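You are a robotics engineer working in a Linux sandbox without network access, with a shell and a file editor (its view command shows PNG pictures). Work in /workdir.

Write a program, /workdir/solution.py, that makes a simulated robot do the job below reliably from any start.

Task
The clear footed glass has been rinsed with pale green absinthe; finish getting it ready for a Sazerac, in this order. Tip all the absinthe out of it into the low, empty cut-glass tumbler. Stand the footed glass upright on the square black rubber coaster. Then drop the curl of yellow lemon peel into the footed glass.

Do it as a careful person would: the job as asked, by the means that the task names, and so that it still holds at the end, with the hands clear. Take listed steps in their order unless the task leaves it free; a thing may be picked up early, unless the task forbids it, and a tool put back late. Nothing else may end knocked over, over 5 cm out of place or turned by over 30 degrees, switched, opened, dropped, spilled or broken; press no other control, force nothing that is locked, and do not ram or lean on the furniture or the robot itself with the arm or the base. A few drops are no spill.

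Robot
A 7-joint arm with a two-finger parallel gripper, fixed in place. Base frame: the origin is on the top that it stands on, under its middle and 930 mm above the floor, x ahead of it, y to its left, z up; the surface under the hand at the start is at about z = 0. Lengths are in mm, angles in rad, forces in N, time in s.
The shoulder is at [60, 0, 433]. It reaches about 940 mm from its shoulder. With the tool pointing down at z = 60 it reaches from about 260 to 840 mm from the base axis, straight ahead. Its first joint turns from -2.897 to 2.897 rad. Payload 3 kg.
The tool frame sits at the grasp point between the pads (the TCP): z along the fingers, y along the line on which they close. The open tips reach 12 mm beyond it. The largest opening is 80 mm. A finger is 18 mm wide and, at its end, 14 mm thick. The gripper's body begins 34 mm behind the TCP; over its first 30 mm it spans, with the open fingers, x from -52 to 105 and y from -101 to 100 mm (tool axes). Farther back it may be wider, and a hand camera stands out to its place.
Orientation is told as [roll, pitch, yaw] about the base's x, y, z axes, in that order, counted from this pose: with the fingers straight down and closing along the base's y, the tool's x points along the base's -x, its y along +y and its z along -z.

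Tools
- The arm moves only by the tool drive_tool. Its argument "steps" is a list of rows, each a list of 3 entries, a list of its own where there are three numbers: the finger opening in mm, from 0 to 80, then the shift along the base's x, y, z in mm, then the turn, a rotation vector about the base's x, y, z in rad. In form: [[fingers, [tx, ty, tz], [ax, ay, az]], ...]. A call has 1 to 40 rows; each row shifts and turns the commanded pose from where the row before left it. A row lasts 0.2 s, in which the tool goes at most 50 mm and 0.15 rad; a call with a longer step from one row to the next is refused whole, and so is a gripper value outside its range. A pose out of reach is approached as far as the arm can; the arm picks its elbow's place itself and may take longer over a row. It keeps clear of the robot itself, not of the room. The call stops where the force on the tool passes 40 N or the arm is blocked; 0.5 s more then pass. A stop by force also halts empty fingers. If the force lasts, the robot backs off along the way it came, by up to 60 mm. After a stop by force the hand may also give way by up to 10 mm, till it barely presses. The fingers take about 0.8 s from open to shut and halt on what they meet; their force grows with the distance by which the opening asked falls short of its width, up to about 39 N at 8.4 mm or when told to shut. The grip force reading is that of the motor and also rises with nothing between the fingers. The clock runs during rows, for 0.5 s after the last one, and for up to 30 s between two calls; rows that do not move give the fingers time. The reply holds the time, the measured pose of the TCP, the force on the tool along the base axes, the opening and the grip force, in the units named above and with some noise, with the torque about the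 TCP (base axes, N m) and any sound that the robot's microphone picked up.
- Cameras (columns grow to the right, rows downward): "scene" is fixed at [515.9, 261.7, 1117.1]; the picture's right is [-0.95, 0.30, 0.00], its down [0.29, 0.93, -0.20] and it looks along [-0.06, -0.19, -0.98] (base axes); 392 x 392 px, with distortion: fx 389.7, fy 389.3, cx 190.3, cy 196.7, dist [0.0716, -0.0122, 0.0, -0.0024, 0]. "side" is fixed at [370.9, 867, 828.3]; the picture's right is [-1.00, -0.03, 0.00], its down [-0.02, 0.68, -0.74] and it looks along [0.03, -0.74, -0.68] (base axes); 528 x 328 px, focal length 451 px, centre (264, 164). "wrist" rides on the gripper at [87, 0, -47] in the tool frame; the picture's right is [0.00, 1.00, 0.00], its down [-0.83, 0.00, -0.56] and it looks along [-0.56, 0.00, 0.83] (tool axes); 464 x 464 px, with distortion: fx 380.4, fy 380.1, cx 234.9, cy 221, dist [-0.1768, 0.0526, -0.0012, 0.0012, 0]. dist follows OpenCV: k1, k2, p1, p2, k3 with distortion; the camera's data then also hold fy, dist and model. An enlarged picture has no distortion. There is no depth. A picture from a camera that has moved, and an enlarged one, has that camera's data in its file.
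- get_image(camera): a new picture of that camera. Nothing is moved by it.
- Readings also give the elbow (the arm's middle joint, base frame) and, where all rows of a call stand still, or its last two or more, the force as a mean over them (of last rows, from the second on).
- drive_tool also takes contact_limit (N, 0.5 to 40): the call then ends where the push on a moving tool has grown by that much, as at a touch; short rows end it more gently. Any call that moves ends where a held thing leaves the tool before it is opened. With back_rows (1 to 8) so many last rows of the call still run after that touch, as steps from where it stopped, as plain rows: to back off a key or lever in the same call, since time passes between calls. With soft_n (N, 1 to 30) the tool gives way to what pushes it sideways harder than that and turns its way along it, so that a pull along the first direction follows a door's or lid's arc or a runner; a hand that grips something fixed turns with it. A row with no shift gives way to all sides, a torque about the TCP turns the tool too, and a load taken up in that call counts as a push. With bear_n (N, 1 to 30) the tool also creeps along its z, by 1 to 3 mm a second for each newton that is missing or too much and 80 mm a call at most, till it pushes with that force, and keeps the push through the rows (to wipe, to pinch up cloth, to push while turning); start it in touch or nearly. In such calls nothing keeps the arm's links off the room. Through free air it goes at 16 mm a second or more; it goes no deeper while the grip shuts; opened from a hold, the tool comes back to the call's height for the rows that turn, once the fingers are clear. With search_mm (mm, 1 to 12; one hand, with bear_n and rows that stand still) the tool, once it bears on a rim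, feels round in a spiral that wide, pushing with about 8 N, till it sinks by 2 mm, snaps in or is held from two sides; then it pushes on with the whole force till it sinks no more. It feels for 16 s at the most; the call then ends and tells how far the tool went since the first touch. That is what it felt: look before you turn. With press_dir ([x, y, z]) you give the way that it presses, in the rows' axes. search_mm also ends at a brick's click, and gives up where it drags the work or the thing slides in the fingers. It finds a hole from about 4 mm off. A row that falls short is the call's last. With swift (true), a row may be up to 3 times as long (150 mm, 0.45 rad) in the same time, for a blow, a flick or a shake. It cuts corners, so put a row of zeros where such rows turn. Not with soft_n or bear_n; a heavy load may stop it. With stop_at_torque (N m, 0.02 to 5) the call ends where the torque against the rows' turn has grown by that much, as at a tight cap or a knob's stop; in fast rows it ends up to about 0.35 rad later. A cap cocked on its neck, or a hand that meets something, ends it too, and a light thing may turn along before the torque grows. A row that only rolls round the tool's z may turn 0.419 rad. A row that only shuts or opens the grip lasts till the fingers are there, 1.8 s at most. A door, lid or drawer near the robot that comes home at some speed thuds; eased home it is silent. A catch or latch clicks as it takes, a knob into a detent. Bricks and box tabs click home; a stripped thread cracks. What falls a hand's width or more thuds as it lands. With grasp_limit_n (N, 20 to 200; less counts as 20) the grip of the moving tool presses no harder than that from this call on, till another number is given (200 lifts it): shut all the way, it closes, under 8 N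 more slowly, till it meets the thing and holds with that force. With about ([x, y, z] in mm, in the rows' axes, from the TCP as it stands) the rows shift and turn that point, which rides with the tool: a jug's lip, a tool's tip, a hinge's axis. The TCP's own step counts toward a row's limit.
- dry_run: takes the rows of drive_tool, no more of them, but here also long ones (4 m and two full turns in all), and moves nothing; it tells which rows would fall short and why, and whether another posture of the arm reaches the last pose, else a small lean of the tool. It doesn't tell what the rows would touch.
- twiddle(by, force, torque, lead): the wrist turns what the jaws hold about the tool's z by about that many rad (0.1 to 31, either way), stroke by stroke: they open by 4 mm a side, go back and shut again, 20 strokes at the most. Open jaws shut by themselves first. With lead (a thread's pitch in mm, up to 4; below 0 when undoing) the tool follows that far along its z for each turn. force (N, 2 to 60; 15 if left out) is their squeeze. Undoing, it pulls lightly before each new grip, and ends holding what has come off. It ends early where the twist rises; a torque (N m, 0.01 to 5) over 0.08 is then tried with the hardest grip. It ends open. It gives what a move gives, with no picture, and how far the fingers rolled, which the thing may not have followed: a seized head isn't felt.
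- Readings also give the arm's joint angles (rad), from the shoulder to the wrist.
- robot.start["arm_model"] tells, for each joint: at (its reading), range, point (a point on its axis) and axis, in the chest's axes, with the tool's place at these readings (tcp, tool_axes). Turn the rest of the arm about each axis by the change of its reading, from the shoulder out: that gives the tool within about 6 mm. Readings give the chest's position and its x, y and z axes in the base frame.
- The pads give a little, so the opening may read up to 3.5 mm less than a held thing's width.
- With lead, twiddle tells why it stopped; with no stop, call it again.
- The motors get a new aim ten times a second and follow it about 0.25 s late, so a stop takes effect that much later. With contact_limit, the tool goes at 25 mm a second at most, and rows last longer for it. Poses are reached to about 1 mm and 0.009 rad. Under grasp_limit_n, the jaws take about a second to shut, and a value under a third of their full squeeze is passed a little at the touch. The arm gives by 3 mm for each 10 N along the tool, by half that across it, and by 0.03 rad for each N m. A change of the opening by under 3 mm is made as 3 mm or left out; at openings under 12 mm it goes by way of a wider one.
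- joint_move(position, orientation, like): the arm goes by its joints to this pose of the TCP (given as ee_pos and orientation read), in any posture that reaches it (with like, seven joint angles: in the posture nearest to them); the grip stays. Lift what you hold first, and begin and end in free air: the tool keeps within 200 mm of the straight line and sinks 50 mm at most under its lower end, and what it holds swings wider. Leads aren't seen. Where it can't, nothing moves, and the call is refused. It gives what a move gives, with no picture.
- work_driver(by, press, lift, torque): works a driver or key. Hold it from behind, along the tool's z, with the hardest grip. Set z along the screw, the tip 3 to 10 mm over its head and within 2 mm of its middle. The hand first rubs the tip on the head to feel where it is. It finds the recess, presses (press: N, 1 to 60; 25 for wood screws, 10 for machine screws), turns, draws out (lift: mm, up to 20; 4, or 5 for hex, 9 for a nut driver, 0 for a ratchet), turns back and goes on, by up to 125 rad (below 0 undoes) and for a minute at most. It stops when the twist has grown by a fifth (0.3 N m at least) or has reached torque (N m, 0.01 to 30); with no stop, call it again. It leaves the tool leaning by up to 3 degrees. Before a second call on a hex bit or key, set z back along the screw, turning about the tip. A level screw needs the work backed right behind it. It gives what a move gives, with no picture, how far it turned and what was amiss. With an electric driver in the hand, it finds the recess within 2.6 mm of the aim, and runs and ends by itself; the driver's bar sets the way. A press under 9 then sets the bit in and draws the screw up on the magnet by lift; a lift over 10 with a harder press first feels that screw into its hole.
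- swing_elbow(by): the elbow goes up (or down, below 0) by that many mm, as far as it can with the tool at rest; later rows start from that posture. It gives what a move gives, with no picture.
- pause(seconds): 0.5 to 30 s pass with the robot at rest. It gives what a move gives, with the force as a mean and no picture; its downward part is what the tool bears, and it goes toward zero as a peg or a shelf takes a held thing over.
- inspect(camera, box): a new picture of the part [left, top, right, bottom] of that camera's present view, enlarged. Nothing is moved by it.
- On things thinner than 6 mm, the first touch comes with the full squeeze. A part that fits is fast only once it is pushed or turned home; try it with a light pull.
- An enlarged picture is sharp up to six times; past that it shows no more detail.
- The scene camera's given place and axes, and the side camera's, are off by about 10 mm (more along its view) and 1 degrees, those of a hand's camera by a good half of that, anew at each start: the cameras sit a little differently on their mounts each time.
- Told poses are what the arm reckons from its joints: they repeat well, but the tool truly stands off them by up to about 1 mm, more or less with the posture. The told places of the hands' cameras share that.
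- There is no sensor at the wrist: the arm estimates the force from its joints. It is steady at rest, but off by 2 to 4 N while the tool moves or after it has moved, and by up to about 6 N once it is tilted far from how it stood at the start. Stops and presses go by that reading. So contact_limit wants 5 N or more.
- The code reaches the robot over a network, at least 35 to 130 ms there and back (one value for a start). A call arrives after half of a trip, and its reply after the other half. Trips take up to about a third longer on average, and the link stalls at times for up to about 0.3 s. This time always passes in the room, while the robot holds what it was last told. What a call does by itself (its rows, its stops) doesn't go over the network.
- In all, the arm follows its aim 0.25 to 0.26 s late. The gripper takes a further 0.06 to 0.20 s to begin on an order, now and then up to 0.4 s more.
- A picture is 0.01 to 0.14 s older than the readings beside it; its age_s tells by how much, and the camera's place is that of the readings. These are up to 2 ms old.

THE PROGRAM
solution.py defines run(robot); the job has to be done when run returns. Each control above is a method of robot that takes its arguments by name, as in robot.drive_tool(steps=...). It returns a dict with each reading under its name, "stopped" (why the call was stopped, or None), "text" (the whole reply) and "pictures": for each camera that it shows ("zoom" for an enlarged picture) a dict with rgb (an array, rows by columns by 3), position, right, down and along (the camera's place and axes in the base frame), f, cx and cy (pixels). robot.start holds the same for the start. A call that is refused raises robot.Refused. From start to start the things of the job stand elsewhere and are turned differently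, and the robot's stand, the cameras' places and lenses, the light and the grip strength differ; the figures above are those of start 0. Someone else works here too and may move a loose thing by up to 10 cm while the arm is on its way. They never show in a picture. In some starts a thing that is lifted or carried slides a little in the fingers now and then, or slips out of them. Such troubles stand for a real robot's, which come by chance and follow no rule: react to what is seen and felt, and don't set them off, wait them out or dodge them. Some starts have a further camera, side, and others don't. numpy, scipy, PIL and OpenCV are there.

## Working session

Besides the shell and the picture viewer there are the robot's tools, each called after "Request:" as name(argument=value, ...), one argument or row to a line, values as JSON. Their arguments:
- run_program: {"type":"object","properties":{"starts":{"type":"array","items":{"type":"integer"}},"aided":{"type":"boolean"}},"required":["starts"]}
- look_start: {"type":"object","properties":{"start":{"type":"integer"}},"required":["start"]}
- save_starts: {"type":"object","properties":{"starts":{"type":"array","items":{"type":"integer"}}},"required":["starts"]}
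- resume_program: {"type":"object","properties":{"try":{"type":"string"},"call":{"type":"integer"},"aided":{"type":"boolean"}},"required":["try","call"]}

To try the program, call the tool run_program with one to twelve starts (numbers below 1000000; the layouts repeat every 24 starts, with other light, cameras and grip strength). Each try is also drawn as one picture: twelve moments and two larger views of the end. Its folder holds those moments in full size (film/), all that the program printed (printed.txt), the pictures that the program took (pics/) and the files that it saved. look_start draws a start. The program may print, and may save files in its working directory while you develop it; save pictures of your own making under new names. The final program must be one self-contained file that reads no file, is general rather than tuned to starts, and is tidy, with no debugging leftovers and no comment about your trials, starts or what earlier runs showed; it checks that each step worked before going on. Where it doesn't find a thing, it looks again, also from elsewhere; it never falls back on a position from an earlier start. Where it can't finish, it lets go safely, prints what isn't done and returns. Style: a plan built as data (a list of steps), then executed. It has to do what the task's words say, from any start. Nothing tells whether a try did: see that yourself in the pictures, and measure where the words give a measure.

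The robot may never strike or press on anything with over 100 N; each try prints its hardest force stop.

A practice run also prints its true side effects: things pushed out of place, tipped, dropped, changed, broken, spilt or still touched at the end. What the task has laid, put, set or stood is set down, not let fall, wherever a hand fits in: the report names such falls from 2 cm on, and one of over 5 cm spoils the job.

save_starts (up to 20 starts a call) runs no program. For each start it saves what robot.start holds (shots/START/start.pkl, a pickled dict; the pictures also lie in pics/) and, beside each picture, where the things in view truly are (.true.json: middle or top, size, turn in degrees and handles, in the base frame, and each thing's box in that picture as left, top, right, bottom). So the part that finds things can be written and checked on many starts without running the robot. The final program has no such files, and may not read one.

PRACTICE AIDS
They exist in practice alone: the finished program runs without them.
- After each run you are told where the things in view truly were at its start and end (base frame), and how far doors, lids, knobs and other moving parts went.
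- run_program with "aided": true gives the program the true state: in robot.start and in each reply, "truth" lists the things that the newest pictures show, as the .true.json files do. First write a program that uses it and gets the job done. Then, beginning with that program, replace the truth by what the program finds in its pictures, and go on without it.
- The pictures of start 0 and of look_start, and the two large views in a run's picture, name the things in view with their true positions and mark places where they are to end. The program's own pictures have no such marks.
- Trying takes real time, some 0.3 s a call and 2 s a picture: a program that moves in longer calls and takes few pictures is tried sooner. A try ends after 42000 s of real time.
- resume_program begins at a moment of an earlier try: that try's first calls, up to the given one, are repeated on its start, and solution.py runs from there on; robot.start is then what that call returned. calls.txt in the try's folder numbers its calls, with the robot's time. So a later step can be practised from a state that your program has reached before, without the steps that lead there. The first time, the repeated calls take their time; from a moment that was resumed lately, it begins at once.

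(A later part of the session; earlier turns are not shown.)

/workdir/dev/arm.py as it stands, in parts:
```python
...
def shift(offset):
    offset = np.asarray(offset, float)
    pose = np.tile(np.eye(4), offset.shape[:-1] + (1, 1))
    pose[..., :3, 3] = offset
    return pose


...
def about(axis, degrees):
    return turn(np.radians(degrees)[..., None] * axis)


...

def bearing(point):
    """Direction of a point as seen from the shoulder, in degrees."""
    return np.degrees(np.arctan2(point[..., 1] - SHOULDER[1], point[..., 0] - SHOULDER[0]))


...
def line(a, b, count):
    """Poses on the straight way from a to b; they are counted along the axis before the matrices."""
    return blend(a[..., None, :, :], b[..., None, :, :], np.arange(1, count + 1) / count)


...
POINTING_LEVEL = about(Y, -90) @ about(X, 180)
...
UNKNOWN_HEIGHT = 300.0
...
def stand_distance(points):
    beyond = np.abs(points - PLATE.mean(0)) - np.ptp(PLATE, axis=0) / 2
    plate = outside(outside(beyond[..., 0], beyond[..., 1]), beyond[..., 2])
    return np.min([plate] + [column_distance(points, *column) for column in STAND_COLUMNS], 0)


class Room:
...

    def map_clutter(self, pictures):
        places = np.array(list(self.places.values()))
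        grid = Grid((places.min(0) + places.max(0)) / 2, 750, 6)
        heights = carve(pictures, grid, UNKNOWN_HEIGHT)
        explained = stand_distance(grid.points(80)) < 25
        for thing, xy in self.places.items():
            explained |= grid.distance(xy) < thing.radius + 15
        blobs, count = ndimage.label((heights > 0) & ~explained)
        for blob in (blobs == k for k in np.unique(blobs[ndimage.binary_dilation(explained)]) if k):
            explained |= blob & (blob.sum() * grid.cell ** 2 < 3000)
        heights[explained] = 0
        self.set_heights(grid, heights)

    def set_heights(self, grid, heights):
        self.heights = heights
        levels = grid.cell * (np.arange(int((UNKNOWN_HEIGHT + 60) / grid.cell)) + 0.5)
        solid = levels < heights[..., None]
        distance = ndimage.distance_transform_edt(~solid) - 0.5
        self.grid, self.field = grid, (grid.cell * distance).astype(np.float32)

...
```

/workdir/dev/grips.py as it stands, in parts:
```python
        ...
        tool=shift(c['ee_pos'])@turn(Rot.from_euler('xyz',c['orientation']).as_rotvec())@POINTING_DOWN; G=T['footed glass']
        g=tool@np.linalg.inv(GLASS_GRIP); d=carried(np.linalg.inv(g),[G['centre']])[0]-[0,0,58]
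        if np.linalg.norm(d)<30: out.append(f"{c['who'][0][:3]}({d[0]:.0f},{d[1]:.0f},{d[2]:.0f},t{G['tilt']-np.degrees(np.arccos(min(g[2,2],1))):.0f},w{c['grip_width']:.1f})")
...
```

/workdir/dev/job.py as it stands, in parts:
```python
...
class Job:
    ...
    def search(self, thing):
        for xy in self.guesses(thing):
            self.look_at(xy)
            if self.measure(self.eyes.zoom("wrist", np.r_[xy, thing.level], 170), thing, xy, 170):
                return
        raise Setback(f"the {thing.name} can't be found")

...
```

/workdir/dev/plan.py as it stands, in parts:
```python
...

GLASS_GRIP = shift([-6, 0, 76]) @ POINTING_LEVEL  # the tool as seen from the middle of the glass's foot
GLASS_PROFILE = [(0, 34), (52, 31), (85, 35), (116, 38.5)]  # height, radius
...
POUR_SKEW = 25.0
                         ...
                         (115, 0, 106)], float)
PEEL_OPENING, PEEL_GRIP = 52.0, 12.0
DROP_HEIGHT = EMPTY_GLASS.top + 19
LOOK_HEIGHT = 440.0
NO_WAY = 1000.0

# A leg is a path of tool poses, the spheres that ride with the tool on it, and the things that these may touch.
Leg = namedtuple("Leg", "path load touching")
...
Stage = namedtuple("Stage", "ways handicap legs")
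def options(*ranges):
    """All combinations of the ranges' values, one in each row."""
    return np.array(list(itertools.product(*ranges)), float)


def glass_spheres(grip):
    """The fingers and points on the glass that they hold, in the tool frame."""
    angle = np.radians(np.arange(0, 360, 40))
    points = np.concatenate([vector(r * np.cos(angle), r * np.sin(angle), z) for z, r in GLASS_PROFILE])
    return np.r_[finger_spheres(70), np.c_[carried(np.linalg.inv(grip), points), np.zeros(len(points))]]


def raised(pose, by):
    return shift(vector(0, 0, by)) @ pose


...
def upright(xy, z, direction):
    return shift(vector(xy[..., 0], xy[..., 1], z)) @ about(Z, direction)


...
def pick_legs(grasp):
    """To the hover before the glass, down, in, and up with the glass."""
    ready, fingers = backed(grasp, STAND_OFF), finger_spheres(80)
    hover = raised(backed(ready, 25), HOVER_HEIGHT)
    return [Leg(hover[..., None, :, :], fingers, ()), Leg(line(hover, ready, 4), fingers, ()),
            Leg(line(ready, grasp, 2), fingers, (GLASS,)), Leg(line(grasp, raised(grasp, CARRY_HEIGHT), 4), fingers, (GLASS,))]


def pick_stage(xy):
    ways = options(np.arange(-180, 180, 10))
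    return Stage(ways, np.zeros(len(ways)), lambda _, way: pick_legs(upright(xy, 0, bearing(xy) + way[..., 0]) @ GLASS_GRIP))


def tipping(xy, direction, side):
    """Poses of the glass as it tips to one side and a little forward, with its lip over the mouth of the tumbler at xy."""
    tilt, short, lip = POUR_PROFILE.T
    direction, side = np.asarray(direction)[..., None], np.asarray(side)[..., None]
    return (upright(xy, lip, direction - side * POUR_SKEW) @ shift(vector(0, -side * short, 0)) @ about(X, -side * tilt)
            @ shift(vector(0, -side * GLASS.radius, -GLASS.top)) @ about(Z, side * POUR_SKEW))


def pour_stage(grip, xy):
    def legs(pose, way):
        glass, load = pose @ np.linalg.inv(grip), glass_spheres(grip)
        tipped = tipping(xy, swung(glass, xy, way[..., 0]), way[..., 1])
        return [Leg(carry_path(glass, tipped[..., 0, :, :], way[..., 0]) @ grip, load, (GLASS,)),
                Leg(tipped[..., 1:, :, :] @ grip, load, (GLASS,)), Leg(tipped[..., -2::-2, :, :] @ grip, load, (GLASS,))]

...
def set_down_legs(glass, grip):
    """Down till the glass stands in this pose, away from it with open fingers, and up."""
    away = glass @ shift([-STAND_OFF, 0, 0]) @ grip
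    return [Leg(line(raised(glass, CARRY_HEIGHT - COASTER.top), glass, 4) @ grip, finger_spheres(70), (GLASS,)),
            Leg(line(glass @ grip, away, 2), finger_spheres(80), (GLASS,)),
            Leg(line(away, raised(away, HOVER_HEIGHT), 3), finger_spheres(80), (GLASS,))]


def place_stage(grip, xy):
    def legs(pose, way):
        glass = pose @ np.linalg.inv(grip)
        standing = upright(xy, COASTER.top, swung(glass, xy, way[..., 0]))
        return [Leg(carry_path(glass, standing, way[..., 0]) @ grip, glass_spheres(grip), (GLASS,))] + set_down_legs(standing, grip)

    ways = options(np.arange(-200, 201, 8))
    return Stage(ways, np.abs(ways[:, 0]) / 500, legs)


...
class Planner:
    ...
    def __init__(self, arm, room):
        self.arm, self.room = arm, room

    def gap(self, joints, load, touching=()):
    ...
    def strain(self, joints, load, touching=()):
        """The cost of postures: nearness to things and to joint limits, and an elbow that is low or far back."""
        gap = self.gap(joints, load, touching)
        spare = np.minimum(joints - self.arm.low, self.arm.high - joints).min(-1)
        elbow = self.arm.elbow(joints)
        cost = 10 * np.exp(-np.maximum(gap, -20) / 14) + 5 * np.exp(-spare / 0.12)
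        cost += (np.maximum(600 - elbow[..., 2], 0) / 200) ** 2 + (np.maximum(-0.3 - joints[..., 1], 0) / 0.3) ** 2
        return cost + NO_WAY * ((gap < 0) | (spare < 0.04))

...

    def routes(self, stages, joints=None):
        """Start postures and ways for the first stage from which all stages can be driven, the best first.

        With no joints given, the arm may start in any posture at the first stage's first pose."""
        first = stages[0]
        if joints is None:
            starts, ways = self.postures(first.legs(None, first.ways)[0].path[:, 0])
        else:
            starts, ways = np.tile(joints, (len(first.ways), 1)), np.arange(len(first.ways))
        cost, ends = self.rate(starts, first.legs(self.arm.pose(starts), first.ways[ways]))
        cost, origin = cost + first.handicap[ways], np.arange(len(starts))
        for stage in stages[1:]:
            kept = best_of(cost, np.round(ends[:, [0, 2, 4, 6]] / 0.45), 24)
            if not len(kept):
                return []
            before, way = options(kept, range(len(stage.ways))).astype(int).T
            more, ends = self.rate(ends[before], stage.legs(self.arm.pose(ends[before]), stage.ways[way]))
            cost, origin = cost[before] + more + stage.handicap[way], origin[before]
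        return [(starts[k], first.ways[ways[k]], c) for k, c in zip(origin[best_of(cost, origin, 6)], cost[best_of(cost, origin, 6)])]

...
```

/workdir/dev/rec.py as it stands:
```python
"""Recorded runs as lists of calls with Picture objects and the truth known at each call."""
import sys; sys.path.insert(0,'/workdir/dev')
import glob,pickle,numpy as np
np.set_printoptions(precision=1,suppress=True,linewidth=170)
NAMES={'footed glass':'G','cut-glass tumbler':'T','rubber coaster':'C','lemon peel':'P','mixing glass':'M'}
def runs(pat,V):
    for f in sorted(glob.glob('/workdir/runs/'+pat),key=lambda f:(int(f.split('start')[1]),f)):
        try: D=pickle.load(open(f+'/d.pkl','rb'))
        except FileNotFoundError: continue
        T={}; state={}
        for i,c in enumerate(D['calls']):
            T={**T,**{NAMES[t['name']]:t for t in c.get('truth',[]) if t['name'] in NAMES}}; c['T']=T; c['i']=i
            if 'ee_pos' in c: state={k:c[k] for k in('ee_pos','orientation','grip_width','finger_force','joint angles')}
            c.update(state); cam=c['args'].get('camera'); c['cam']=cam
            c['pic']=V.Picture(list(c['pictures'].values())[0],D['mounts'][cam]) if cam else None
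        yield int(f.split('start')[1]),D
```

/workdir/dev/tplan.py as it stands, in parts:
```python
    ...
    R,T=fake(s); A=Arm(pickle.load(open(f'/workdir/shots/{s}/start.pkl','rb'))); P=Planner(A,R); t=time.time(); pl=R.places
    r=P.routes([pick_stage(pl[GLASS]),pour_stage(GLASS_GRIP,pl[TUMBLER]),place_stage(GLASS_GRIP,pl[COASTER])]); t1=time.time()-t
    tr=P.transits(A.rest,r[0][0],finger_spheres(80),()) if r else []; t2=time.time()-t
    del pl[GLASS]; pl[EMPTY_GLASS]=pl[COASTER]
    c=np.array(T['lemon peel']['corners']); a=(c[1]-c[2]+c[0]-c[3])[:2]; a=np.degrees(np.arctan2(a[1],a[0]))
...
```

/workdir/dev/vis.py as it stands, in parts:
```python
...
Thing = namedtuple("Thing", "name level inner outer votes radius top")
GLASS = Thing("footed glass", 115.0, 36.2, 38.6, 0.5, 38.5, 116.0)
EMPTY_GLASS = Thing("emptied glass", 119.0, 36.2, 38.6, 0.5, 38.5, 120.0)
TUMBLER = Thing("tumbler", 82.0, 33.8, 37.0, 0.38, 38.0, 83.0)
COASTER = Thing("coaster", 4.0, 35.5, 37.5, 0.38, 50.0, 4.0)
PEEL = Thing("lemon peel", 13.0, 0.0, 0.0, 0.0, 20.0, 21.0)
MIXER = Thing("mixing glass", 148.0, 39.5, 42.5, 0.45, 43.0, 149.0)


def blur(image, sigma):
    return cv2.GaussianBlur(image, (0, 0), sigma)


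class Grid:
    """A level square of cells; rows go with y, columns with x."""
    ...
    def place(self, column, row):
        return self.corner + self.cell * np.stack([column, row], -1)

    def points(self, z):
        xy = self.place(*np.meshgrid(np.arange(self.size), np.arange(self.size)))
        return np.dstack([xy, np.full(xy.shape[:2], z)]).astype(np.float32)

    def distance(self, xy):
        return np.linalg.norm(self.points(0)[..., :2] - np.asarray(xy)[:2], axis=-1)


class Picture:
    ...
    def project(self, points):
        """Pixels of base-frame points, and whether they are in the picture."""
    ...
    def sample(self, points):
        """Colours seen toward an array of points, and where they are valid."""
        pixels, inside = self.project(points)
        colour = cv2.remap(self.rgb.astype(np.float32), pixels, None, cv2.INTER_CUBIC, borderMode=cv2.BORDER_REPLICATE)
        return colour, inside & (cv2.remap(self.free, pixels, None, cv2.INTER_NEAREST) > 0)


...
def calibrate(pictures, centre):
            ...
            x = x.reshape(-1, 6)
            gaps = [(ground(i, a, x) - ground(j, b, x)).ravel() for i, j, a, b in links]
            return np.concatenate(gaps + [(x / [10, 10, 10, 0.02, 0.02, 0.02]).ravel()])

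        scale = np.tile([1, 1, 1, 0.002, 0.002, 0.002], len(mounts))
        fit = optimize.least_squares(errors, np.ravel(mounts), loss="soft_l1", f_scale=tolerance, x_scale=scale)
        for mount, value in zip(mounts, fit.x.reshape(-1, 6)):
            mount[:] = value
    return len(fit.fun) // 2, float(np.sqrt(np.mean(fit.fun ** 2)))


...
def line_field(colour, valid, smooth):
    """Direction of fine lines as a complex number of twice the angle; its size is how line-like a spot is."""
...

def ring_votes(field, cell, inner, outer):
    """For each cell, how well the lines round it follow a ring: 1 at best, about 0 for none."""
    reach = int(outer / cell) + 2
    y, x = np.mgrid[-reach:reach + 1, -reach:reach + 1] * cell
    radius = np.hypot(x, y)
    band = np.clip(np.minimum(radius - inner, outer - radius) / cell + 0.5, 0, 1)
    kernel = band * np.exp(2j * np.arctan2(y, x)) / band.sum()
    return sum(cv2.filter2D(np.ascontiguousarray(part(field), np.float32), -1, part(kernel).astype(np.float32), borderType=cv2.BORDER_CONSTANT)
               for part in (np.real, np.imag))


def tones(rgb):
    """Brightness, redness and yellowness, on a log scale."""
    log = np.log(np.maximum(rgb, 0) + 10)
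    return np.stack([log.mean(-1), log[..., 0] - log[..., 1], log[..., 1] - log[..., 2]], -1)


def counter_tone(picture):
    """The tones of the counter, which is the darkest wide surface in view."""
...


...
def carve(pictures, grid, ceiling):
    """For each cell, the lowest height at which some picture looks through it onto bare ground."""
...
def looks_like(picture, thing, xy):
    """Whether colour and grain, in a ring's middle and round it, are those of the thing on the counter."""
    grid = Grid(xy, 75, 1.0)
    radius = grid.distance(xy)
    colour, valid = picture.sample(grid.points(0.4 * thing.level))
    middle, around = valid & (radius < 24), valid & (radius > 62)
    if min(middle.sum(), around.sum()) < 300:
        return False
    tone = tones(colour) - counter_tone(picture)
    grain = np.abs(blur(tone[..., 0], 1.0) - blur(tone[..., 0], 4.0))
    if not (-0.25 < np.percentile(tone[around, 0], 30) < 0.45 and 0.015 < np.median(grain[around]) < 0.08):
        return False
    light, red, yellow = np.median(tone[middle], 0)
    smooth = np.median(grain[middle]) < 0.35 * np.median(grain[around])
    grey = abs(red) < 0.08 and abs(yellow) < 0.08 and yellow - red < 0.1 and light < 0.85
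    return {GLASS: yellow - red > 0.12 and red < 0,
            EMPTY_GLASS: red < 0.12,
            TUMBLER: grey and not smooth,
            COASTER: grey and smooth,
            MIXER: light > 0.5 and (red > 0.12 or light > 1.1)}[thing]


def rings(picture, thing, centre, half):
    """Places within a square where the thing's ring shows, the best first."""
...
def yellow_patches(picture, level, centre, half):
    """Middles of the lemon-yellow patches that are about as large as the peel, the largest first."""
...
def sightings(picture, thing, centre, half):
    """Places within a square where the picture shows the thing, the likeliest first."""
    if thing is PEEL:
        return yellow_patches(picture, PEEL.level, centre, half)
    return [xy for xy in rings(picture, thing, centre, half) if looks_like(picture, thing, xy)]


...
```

View /workdir/pics/m.png

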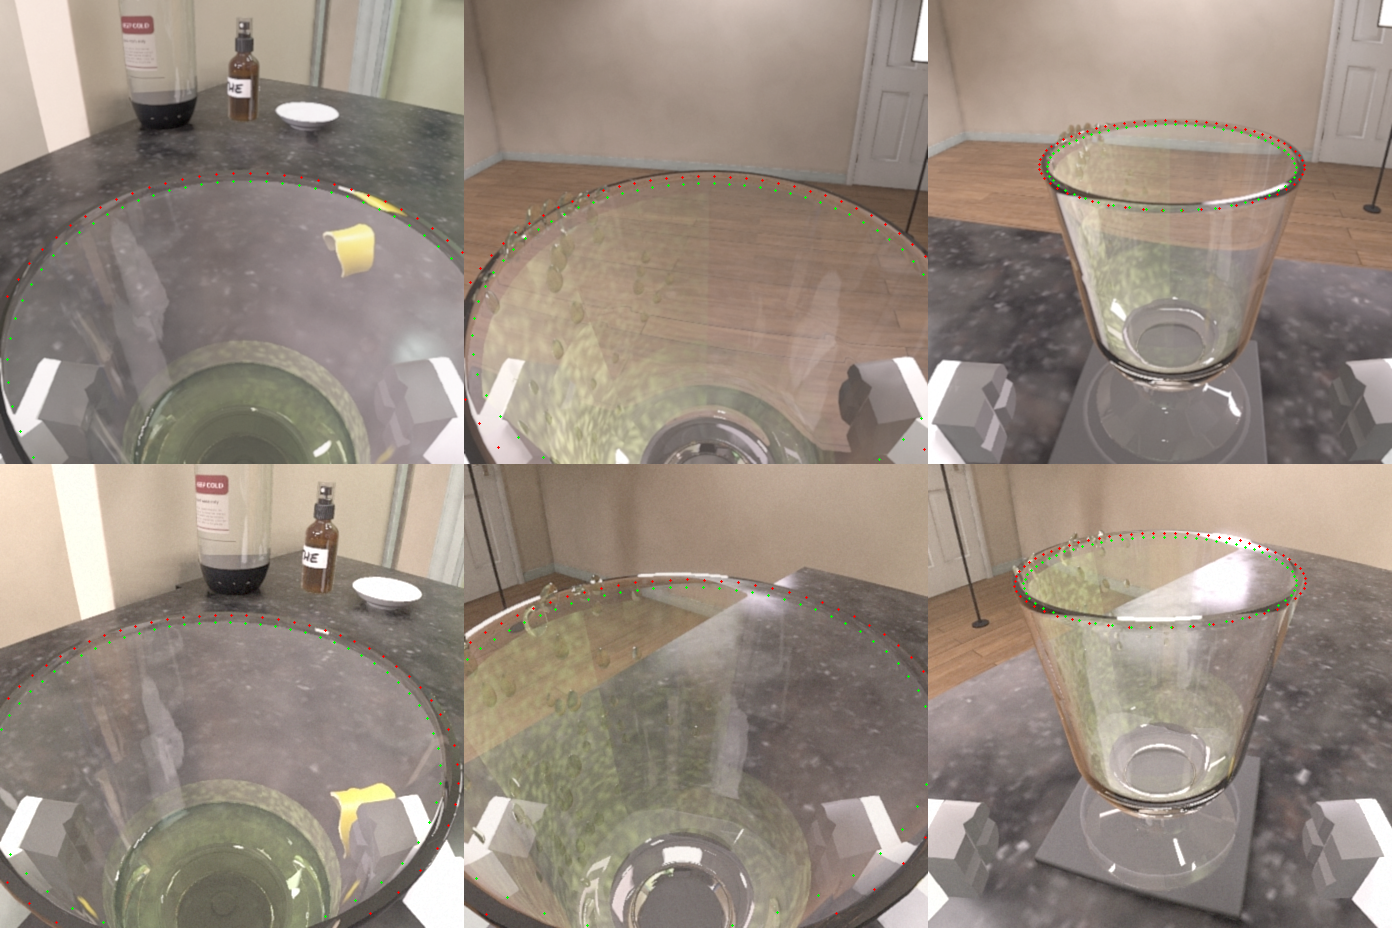

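```bash
cd /workdir/dev; cat > t_map.py <<'EOF'
from rec import *
import vis as V
from vis import *
ims=[]
for s,D in runs(sys.argv[1],V):
    H=D['heights']; corner,cell=D['grid']
    if H is None: continue
    row=[]
    H2=ndimage.grey_opening(H,size=(3,3))
    for h in ((H,H2) if len(sys.argv)<3 else (H,)):
        im=cv2.applyColorMap((255*(h/300)**.5).astype(np.uint8),cv2.COLORMAP_JET); im[h==0]=0; im=cv2.resize(im,None,fx=2,fy=2,interpolation=cv2.INTER_NEAREST)
        for k,t in D['calls'][min(45,len(D['calls'])-1)]['T'].items():
            p=((np.array(t['centre'][:2])-corner)/cell*2+.5).astype(int); cv2.circle(im,tuple(map(int,p)),13,(255,255,255),1); cv2.putText(im,k,(int(p[0])-5,int(p[1])+5),0,.45,(255,255,255))
        im=im[65:-65,65:-65].copy(); cv2.putText(im,str(s),(5,20),0,.7,(255,255,255),2); ims.append(im)
while len(ims)%4: ims.append(ims[0]*0)
cv2.imwrite('/workdir/pics/m.png',np.vstack([np.hstack(ims[i:i+4]) for i in range(0,len(ims),4)]))
EOF
python3 t_map.py '011_*'
```

```text
(no output)
```

View /workdir/pics/m.png

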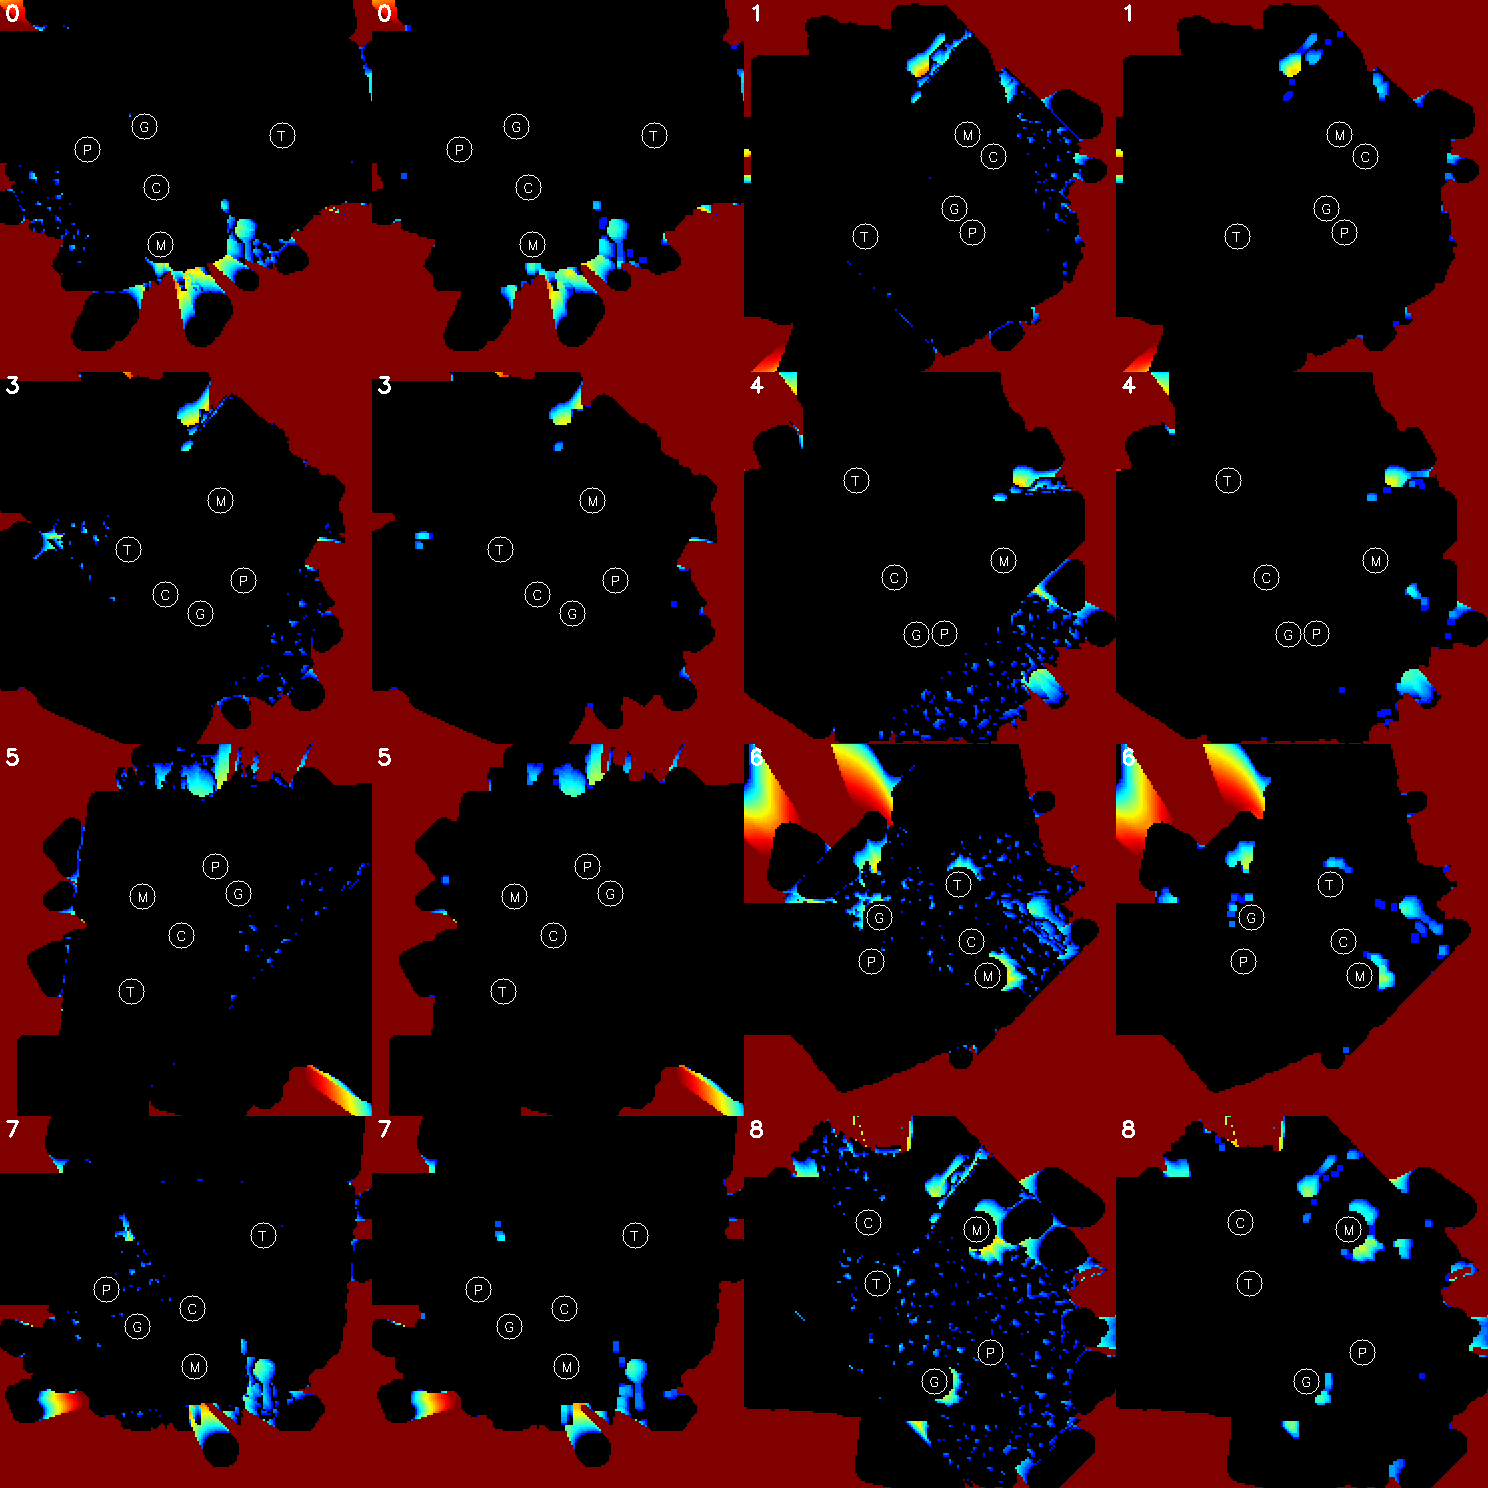

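```bash
cd /workdir/dev; mkdir -p old1; cp vis.py arm.py plan.py body.py job.py old1/
python3 - <<'EOF'
import re
def sub(f,a,b):
    s=open(f).read(); assert s.count(a)==1,(f,a,s.count(a)); open(f,'w').write(s.replace(a,b))
# ---- vis
sub('vis.py','''GLASS = Thing("footed glass", 115.0, 36.2, 38.6, 0.5, 38.5, 116.0)
EMPTY_GLASS = Thing("emptied glass", 119.0, 36.2, 38.6, 0.5, 38.5, 120.0)
''','''GLASS = Thing("footed glass", 117.0, 36.0, 38.6, 0.5, 38.5, 120.0)
''')
sub('vis.py','''            EMPTY_GLASS: red < 0.12,
''','')
sub('vis.py','''    return len(fit.fun) // 2, float(np.sqrt(np.mean(fit.fun ** 2)))
''','')
sub('vis.py','''def ring_votes(field, cell, inner, outer):''','''def correlate(field, kernel):
    """For each cell, the sum of the field round it, weighted by the kernel; both may be complex."""
    return sum(cv2.filter2D(np.float32(part(field)).copy(), -1, np.float32(part(kernel)).copy(), borderType=cv2.BORDER_CONSTANT)
               for part in (np.real, np.imag))


def ring_votes(field, cell, inner, outer):''')
sub('vis.py','''    kernel = band * np.exp(2j * np.arctan2(y, x)) / band.sum()
    return sum(cv2.filter2D(np.ascontiguousarray(part(field), np.float32), -1, part(kernel).astype(np.float32), borderType=cv2.BORDER_CONSTANT)
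               for part in (np.real, np.imag))
''','''    return correlate(field, band * np.exp(2j * np.arctan2(y, x)) / band.sum())
''')
sub('vis.py','''    """Places within a square where the picture shows the thing, the likeliest first."""
    if thing is PEEL:
        return yellow_patches(picture, PEEL.level, centre, half)
    return [xy for xy in rings(picture, thing, centre, half) if looks_like(picture, thing, xy)]
''','''    """Places within a square where the picture shows the thing's outline, the likeliest first."""
    return yellow_patches(picture, PEEL.level, centre, half) if thing is PEEL else rings(picture, thing, centre, half)


def covered_coaster(picture, centre, half):
    """The middle of a partly hidden coaster, found by its straight edges and smooth corners, or None."""
    grid = Grid(centre, half + 70, 1.0)
    colour, valid = picture.sample(grid.points(COASTER.top))
    light = tones(colour)[..., 0]
    grain = blur(np.abs(blur(light, 0.7) - blur(light, 2.0)), 1.5) + 1e-6
    smooth = np.clip(-1.5 * np.log2(2 * grain / np.median(grain[valid])), -1, 1) * ndimage.minimum_filter(valid, 5)
    field, votes = line_field(colour, valid, 2), []
    y, x = np.mgrid[-70:71, -70:71]
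    for angle in np.radians(np.arange(0, 90, 3)):
        turned = (x + 1j * y) * np.exp(-1j * angle)
        u, v = np.abs(turned.real), np.abs(turned.imag)
        beyond = np.maximum(u, v) - COASTER_HALF
        edge = np.clip(2 - np.abs(beyond), 0, 1)
        inside, around = (beyond < -4) & (np.abs(np.abs(turned) - 36.5) > 4), np.abs(beyond - 10) < 6
        votes.append(correlate(field, edge * np.sign(u - v) * np.exp(2j * angle) / edge.sum())
                     + 2 * np.minimum(correlate(smooth, inside / inside.sum()), 0.1)
                     - 2 * np.maximum(correlate(smooth, around / around.sum()) + 0.1, 0))
    votes = np.max(votes, 0) * (grid.distance(centre) < half)
    row, column = np.unravel_index(np.argmax(votes), votes.shape)
    covered_coaster.score = votes.max()
    return grid.place(column, row) if votes.max() > 0.25 else None


def share_of(picture, points, test):
    """The share of the points toward which the picture shows a colour that passes the test, hidden or not."""
    colour = picture.sample(points)[0]
    return float(np.mean(test(colour, picture) & picture.project(points)[1]))


def deep_green(colour, picture):
    """Spots with the colour of a pool of absinthe, which is stronger than that of a wet wall."""
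    _, red, yellow = np.moveaxis(tones(blur(colour, 1.5)) - counter_tone(picture), -1, 0)
    return (yellow - red > 0.45) & (red < -0.05)
''')
sub('vis.py','''MIXER = Thing("mixing glass", 148.0, 39.5, 42.5, 0.45, 43.0, 149.0)
''','''MIXER = Thing("mixing glass", 148.0, 39.5, 42.5, 0.45, 43.0, 149.0)
COASTER_HALF = 44.0
''')
# ---- arm
sub('arm.py','''        heights = carve(pictures, grid, UNKNOWN_HEIGHT)
        explained = stand_distance(grid.points(80)) < 25
        for thing, xy in self.places.items():
            explained |= grid.distance(xy) < thing.radius + 15
        blobs, count = ndimage.label((heights > 0) & ~explained)
        for blob in (blobs == k for k in np.unique(blobs[ndimage.binary_dilation(explained)]) if k):
            explained |= blob & (blob.sum() * grid.cell ** 2 < 3000)
        heights[explained] = 0
        self.set_heights(grid, heights)
''','''        heights = carve(pictures, grid, UNKNOWN_HEIGHT)
        shaded = stand_distance(grid.points(80)) < 90
        heights[stand_distance(grid.points(80)) < 25] = 0
        for thing, xy in self.places.items():
            heights[grid.distance(xy) < thing.radius + 15] = 0
            shaded |= grid.distance(xy) < thing.radius + 20 + 0.4 * thing.top
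        heights = ndimage.grey_opening(heights, size=(3, 3))
        blobs = ndimage.label(heights > 12)[0]
        self.set_heights(grid, heights * np.isin(blobs, np.setdiff1d(blobs[~shaded], 0)))
''')
sub('arm.py','''        self.heights = heights
''','')
sub('arm.py','''    def map_clutter(self, pictures):
''','''    def map_clutter(self, pictures):
        """Maps what the pictures can't see through, but for specks and for the known things with their shadows."""
''')
sub('arm.py','''def bearing(point):''','''def apart(a, b):
    """The distance between two points as seen from above."""
    return np.linalg.norm(a[..., :2] - b[..., :2], axis=-1)


def bearing(point):''')
# ---- plan
s=open('plan.py').read()
a=s.index('GLASS_GRIP ='); b=s.index('PEEL_OPENING,')
s=s[:a]+'''GLASS_HEIGHT, GRIP_HEIGHT = 116.0, 76.0
GLASS_PROFILE = [(0, 34), (52, 31), (85, 35), (GLASS_HEIGHT, GLASS.radius)]  # height, radius
BOWL_WIDTHS = [(22, 24), (30, 40), (40, 54), (50, 61.5), (60, 63.8), (80, 68.4), (GLASS_HEIGHT, 76.6)]  # height, width
STAND_OFF = 55.0
HOVER_HEIGHT = 110.0
CARRY_HEIGHT = 175.0
# Tilt of the glass, how far forward of sideways it tilts, how far its lip is short of the tumbler's middle, and the lip's height.
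POUR_PROFILE = np.array([(0, 80, 60, GLASS_HEIGHT + CARRY_HEIGHT), (8, 80, 58, 240), (18, 80, 54, 200), (29, 80, 49, 168),
                         (40, 80, 45, 145), (43, 66, 36, 138), (47, 52, 27, 131), (52, 39, 19, 125), (58, 29, 14, 120),
                         (64, 25, 12, 116), (70, 25, 11, 113), (78, 25, 9, 109), (86, 25, 7, 106), (95, 25, 5, 104),
                         (105, 25, 2, 104), (115, 25, 0, 106)], float)
PEEK = 4  # at this row no liquid leaves yet, and the hand's camera sees the tumbler over the rim
'''+s[b:]
open('plan.py','w').write(s)
sub('plan.py','EMPTY_GLASS.top + 19','GLASS.top + 19')
sub('plan.py','NO_WAY = 1000.0\n','NO_WAY = 1000.0\nSLACKS = (0, 8, 16)  # by how much the padded shapes may overlap things, where there is no roomier way\n')
sub('plan.py','''def glass_spheres(grip):''','''def glass_grip(height=GRIP_HEIGHT, pitch=0.0):
    """The tool as seen from the middle of the glass's foot, when it holds the bowl at this height."""
    return shift(height * Z) @ about(Y, -pitch) @ shift(-6 * X) @ POINTING_LEVEL


def glass_spheres(grip):''')
sub('plan.py','''def pick_stage(xy):
    ways = options(np.arange(-180, 180, 10))
    return Stage(ways, np.zeros(len(ways)), lambda _, way: pick_legs(upright(xy, 0, bearing(xy) + way[..., 0]) @ GLASS_GRIP))
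''','''def pick_stage(xy, level):
    ways = options(np.arange(0, 360, 10))
    return Stage(ways, np.zeros(len(ways)), lambda _, way: pick_legs(upright(xy, level, way[..., 0]) @ glass_grip()))
''')
sub('plan.py','''    """Poses of the glass as it tips to one side and a little forward, with its lip over the mouth of the tumbler at xy."""
    tilt, short, lip = POUR_PROFILE.T''','''    """Poses of the glass as it leans forward and then tips to one side, with its lip over the mouth of the tumbler at xy."""
    tilt, skew, short, lip = POUR_PROFILE.T''')
sub('plan.py','''direction - side * POUR_SKEW) @''','''direction - side * skew) @''')
sub('plan.py','''-GLASS.top)) @ about(Z, side * POUR_SKEW))''','''-GLASS_HEIGHT)) @ about(Z, side * skew))''')
sub('plan.py','''Leg(tipped[..., -2::-2, :, :] @ grip, load, (GLASS,))]''','''Leg(tipped[..., -2::-2, :, :] @ grip, load, (GLASS,))]''')
sub('plan.py','''    return [Leg(line(raised(glass, CARRY_HEIGHT - COASTER.top), glass, 4) @ grip''','''    return [Leg(line(raised(glass, CARRY_HEIGHT), glass, 4) @ grip''')
sub('plan.py','''def place_stage(grip, xy):''','''def place_stage(grip, xy, level):''')
sub('plan.py','''upright(xy, COASTER.top, swung''','''upright(xy, level, swung''')
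sub('plan.py','''        self.arm, self.room = arm, room
''','''        self.arm, self.room, self.slack = arm, room, 0
''')
sub('plan.py','''NO_WAY * ((gap < 0) |''','''NO_WAY * ((gap < -self.slack) |''')
sub('plan.py','''    def routes(self, stages, joints=None):
        """Start postures and ways for the first stage from which all stages can be driven, the best first.
''','''    def roomiest(self, search, *arguments):
        """What a search finds with the least slack."""
        for self.slack in SLACKS:
            found = search(*arguments)
            if found:
                break
        return found

    def routes(self, stages, joints=None):
        """Start postures and ways for the first stage from which all stages can be driven, the best first.
''')
EOF
sed -i 's/EMPTY_GLASS/GLASS/g; s/GLASS_GRIP/glass_grip()/g; s/pick_stage(pl\[GLASS\])/pick_stage(pl[GLASS],0)/; s/pl\[COASTER\])\]); t1/pl[COASTER],4)]); t1/; s/del pl\[GLASS\]; //' tplan.py; sed -i 's/GLASS_GRIP/glass_grip()/g' grips.py
(python3 tplan.py $(seq 0 11) > /tmp/a.txt 2>&1 &  python3 tplan.py $(seq 12 23) > /tmp/b.txt 2>&1; wait); cut -c1-60 /tmp/a.txt /tmp/b.txt; cut -c90- /tmp/a.txt | head -3
```

```text
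0 (6, [120.0], 5.9) (6, [402.0, 42.0], 4.0) (6, [150.0, 0.0]
1 (6, [110.0], 5.9) (6, [89.0, 0.0], 0.2) (6, [120.0, 0.0], 
2 (3, [120.0], 21.0) (6, [132.0, 0.0], 2.0) (6, [225.0, 15.0
3 (6, [350.0], 7.3) (6, [89.0, 0.0], 0.4) (6, [60.0, 0.0], 3
4 (6, [120.0], 6.9) (6, [132.0, 0.0], 1.9) (6, [60.0, 0.0], 
5 (6, [270.0], 6.4) (6, [-2.0, 0.0], 1.5) (6, [30.0, 0.0], 3
6 (6, [90.0], 7.2) (6, [368.0, 30.0], 2.3) (6, [90.0, 0.0], 
7 (6, [140.0], 5.5) (6, [392.0, 42.0], 3.9) (6, [135.0, 0.0]
8 (6, [0.0], 7.0) (6, [88.0, 0.0], 1.0) (6, [0.0, 30.0], 9.1
9 (6, [90.0], 5.8) (6, [-1.0, 15.0], 1.1) (6, [45.0, 0.0], 3
10 (6, [10.0], 5.5) (6, [328.0, 42.0], 7.7) (6, [315.0, 30.0
11 (6, [20.0], 5.8) (6, [328.0, 42.0], 7.9) (6, [330.0, 30.0
12 (6, [90.0], 5.8) (6, [412.0, 42.0], 4.4) (6, [90.0, 0.0],
13 (6, [130.0], 9.2) (6, [89.0, 0.0], 0.4) (6, [60.0, 30.0],
14 (6, [90.0], 5.6) (6, [392.0, 42.0], 3.9) (6, [105.0, 0.0]
15 (6, [80.0], 5.7) (6, [349.0, 42.0], 3.4) (6, [0.0, 15.0],
16 (6, [60.0], 6.0) (6, [278.0, 42.0], 7.1) (6, [15.0, 30.0]
17 (6, [240.0], 5.6) (6, [328.0, 42.0], 7.7) (6, [345.0, 15.
18 (6, [310.0], 6.7) (6, [422.0, 30.0], 2.2) (6, [150.0, 0.0
19 (6, [300.0], 6.5) (6, [352.0, 42.0], 7.6) (6, [60.0, 15.0
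20 (6, [20.0], 6.4) (6, [369.0, 42.0], 3.2) (6, [75.0, 0.0],
21 (6, [290.0], 5.6) (6, [392.0, 42.0], 3.9) (6, [0.0, 0.0],
22 (6, [80.0], 5.7) (6, [422.0, 30.0], 2.3) (6, [15.0, 30.0]
23 (6, [20.0], 6.7) (6, [89.0, 0.0], 0.4) (6, [150.0, 0.0], 
2.4   0.52  1.13 -0.24] 1.4 0.4 0.6
23  0.45  0.49 -1.1 ] 2.1 0.4 0.9
 1.29 -0.11  0.9  -0.87] 1.5 0.4 0.7
```

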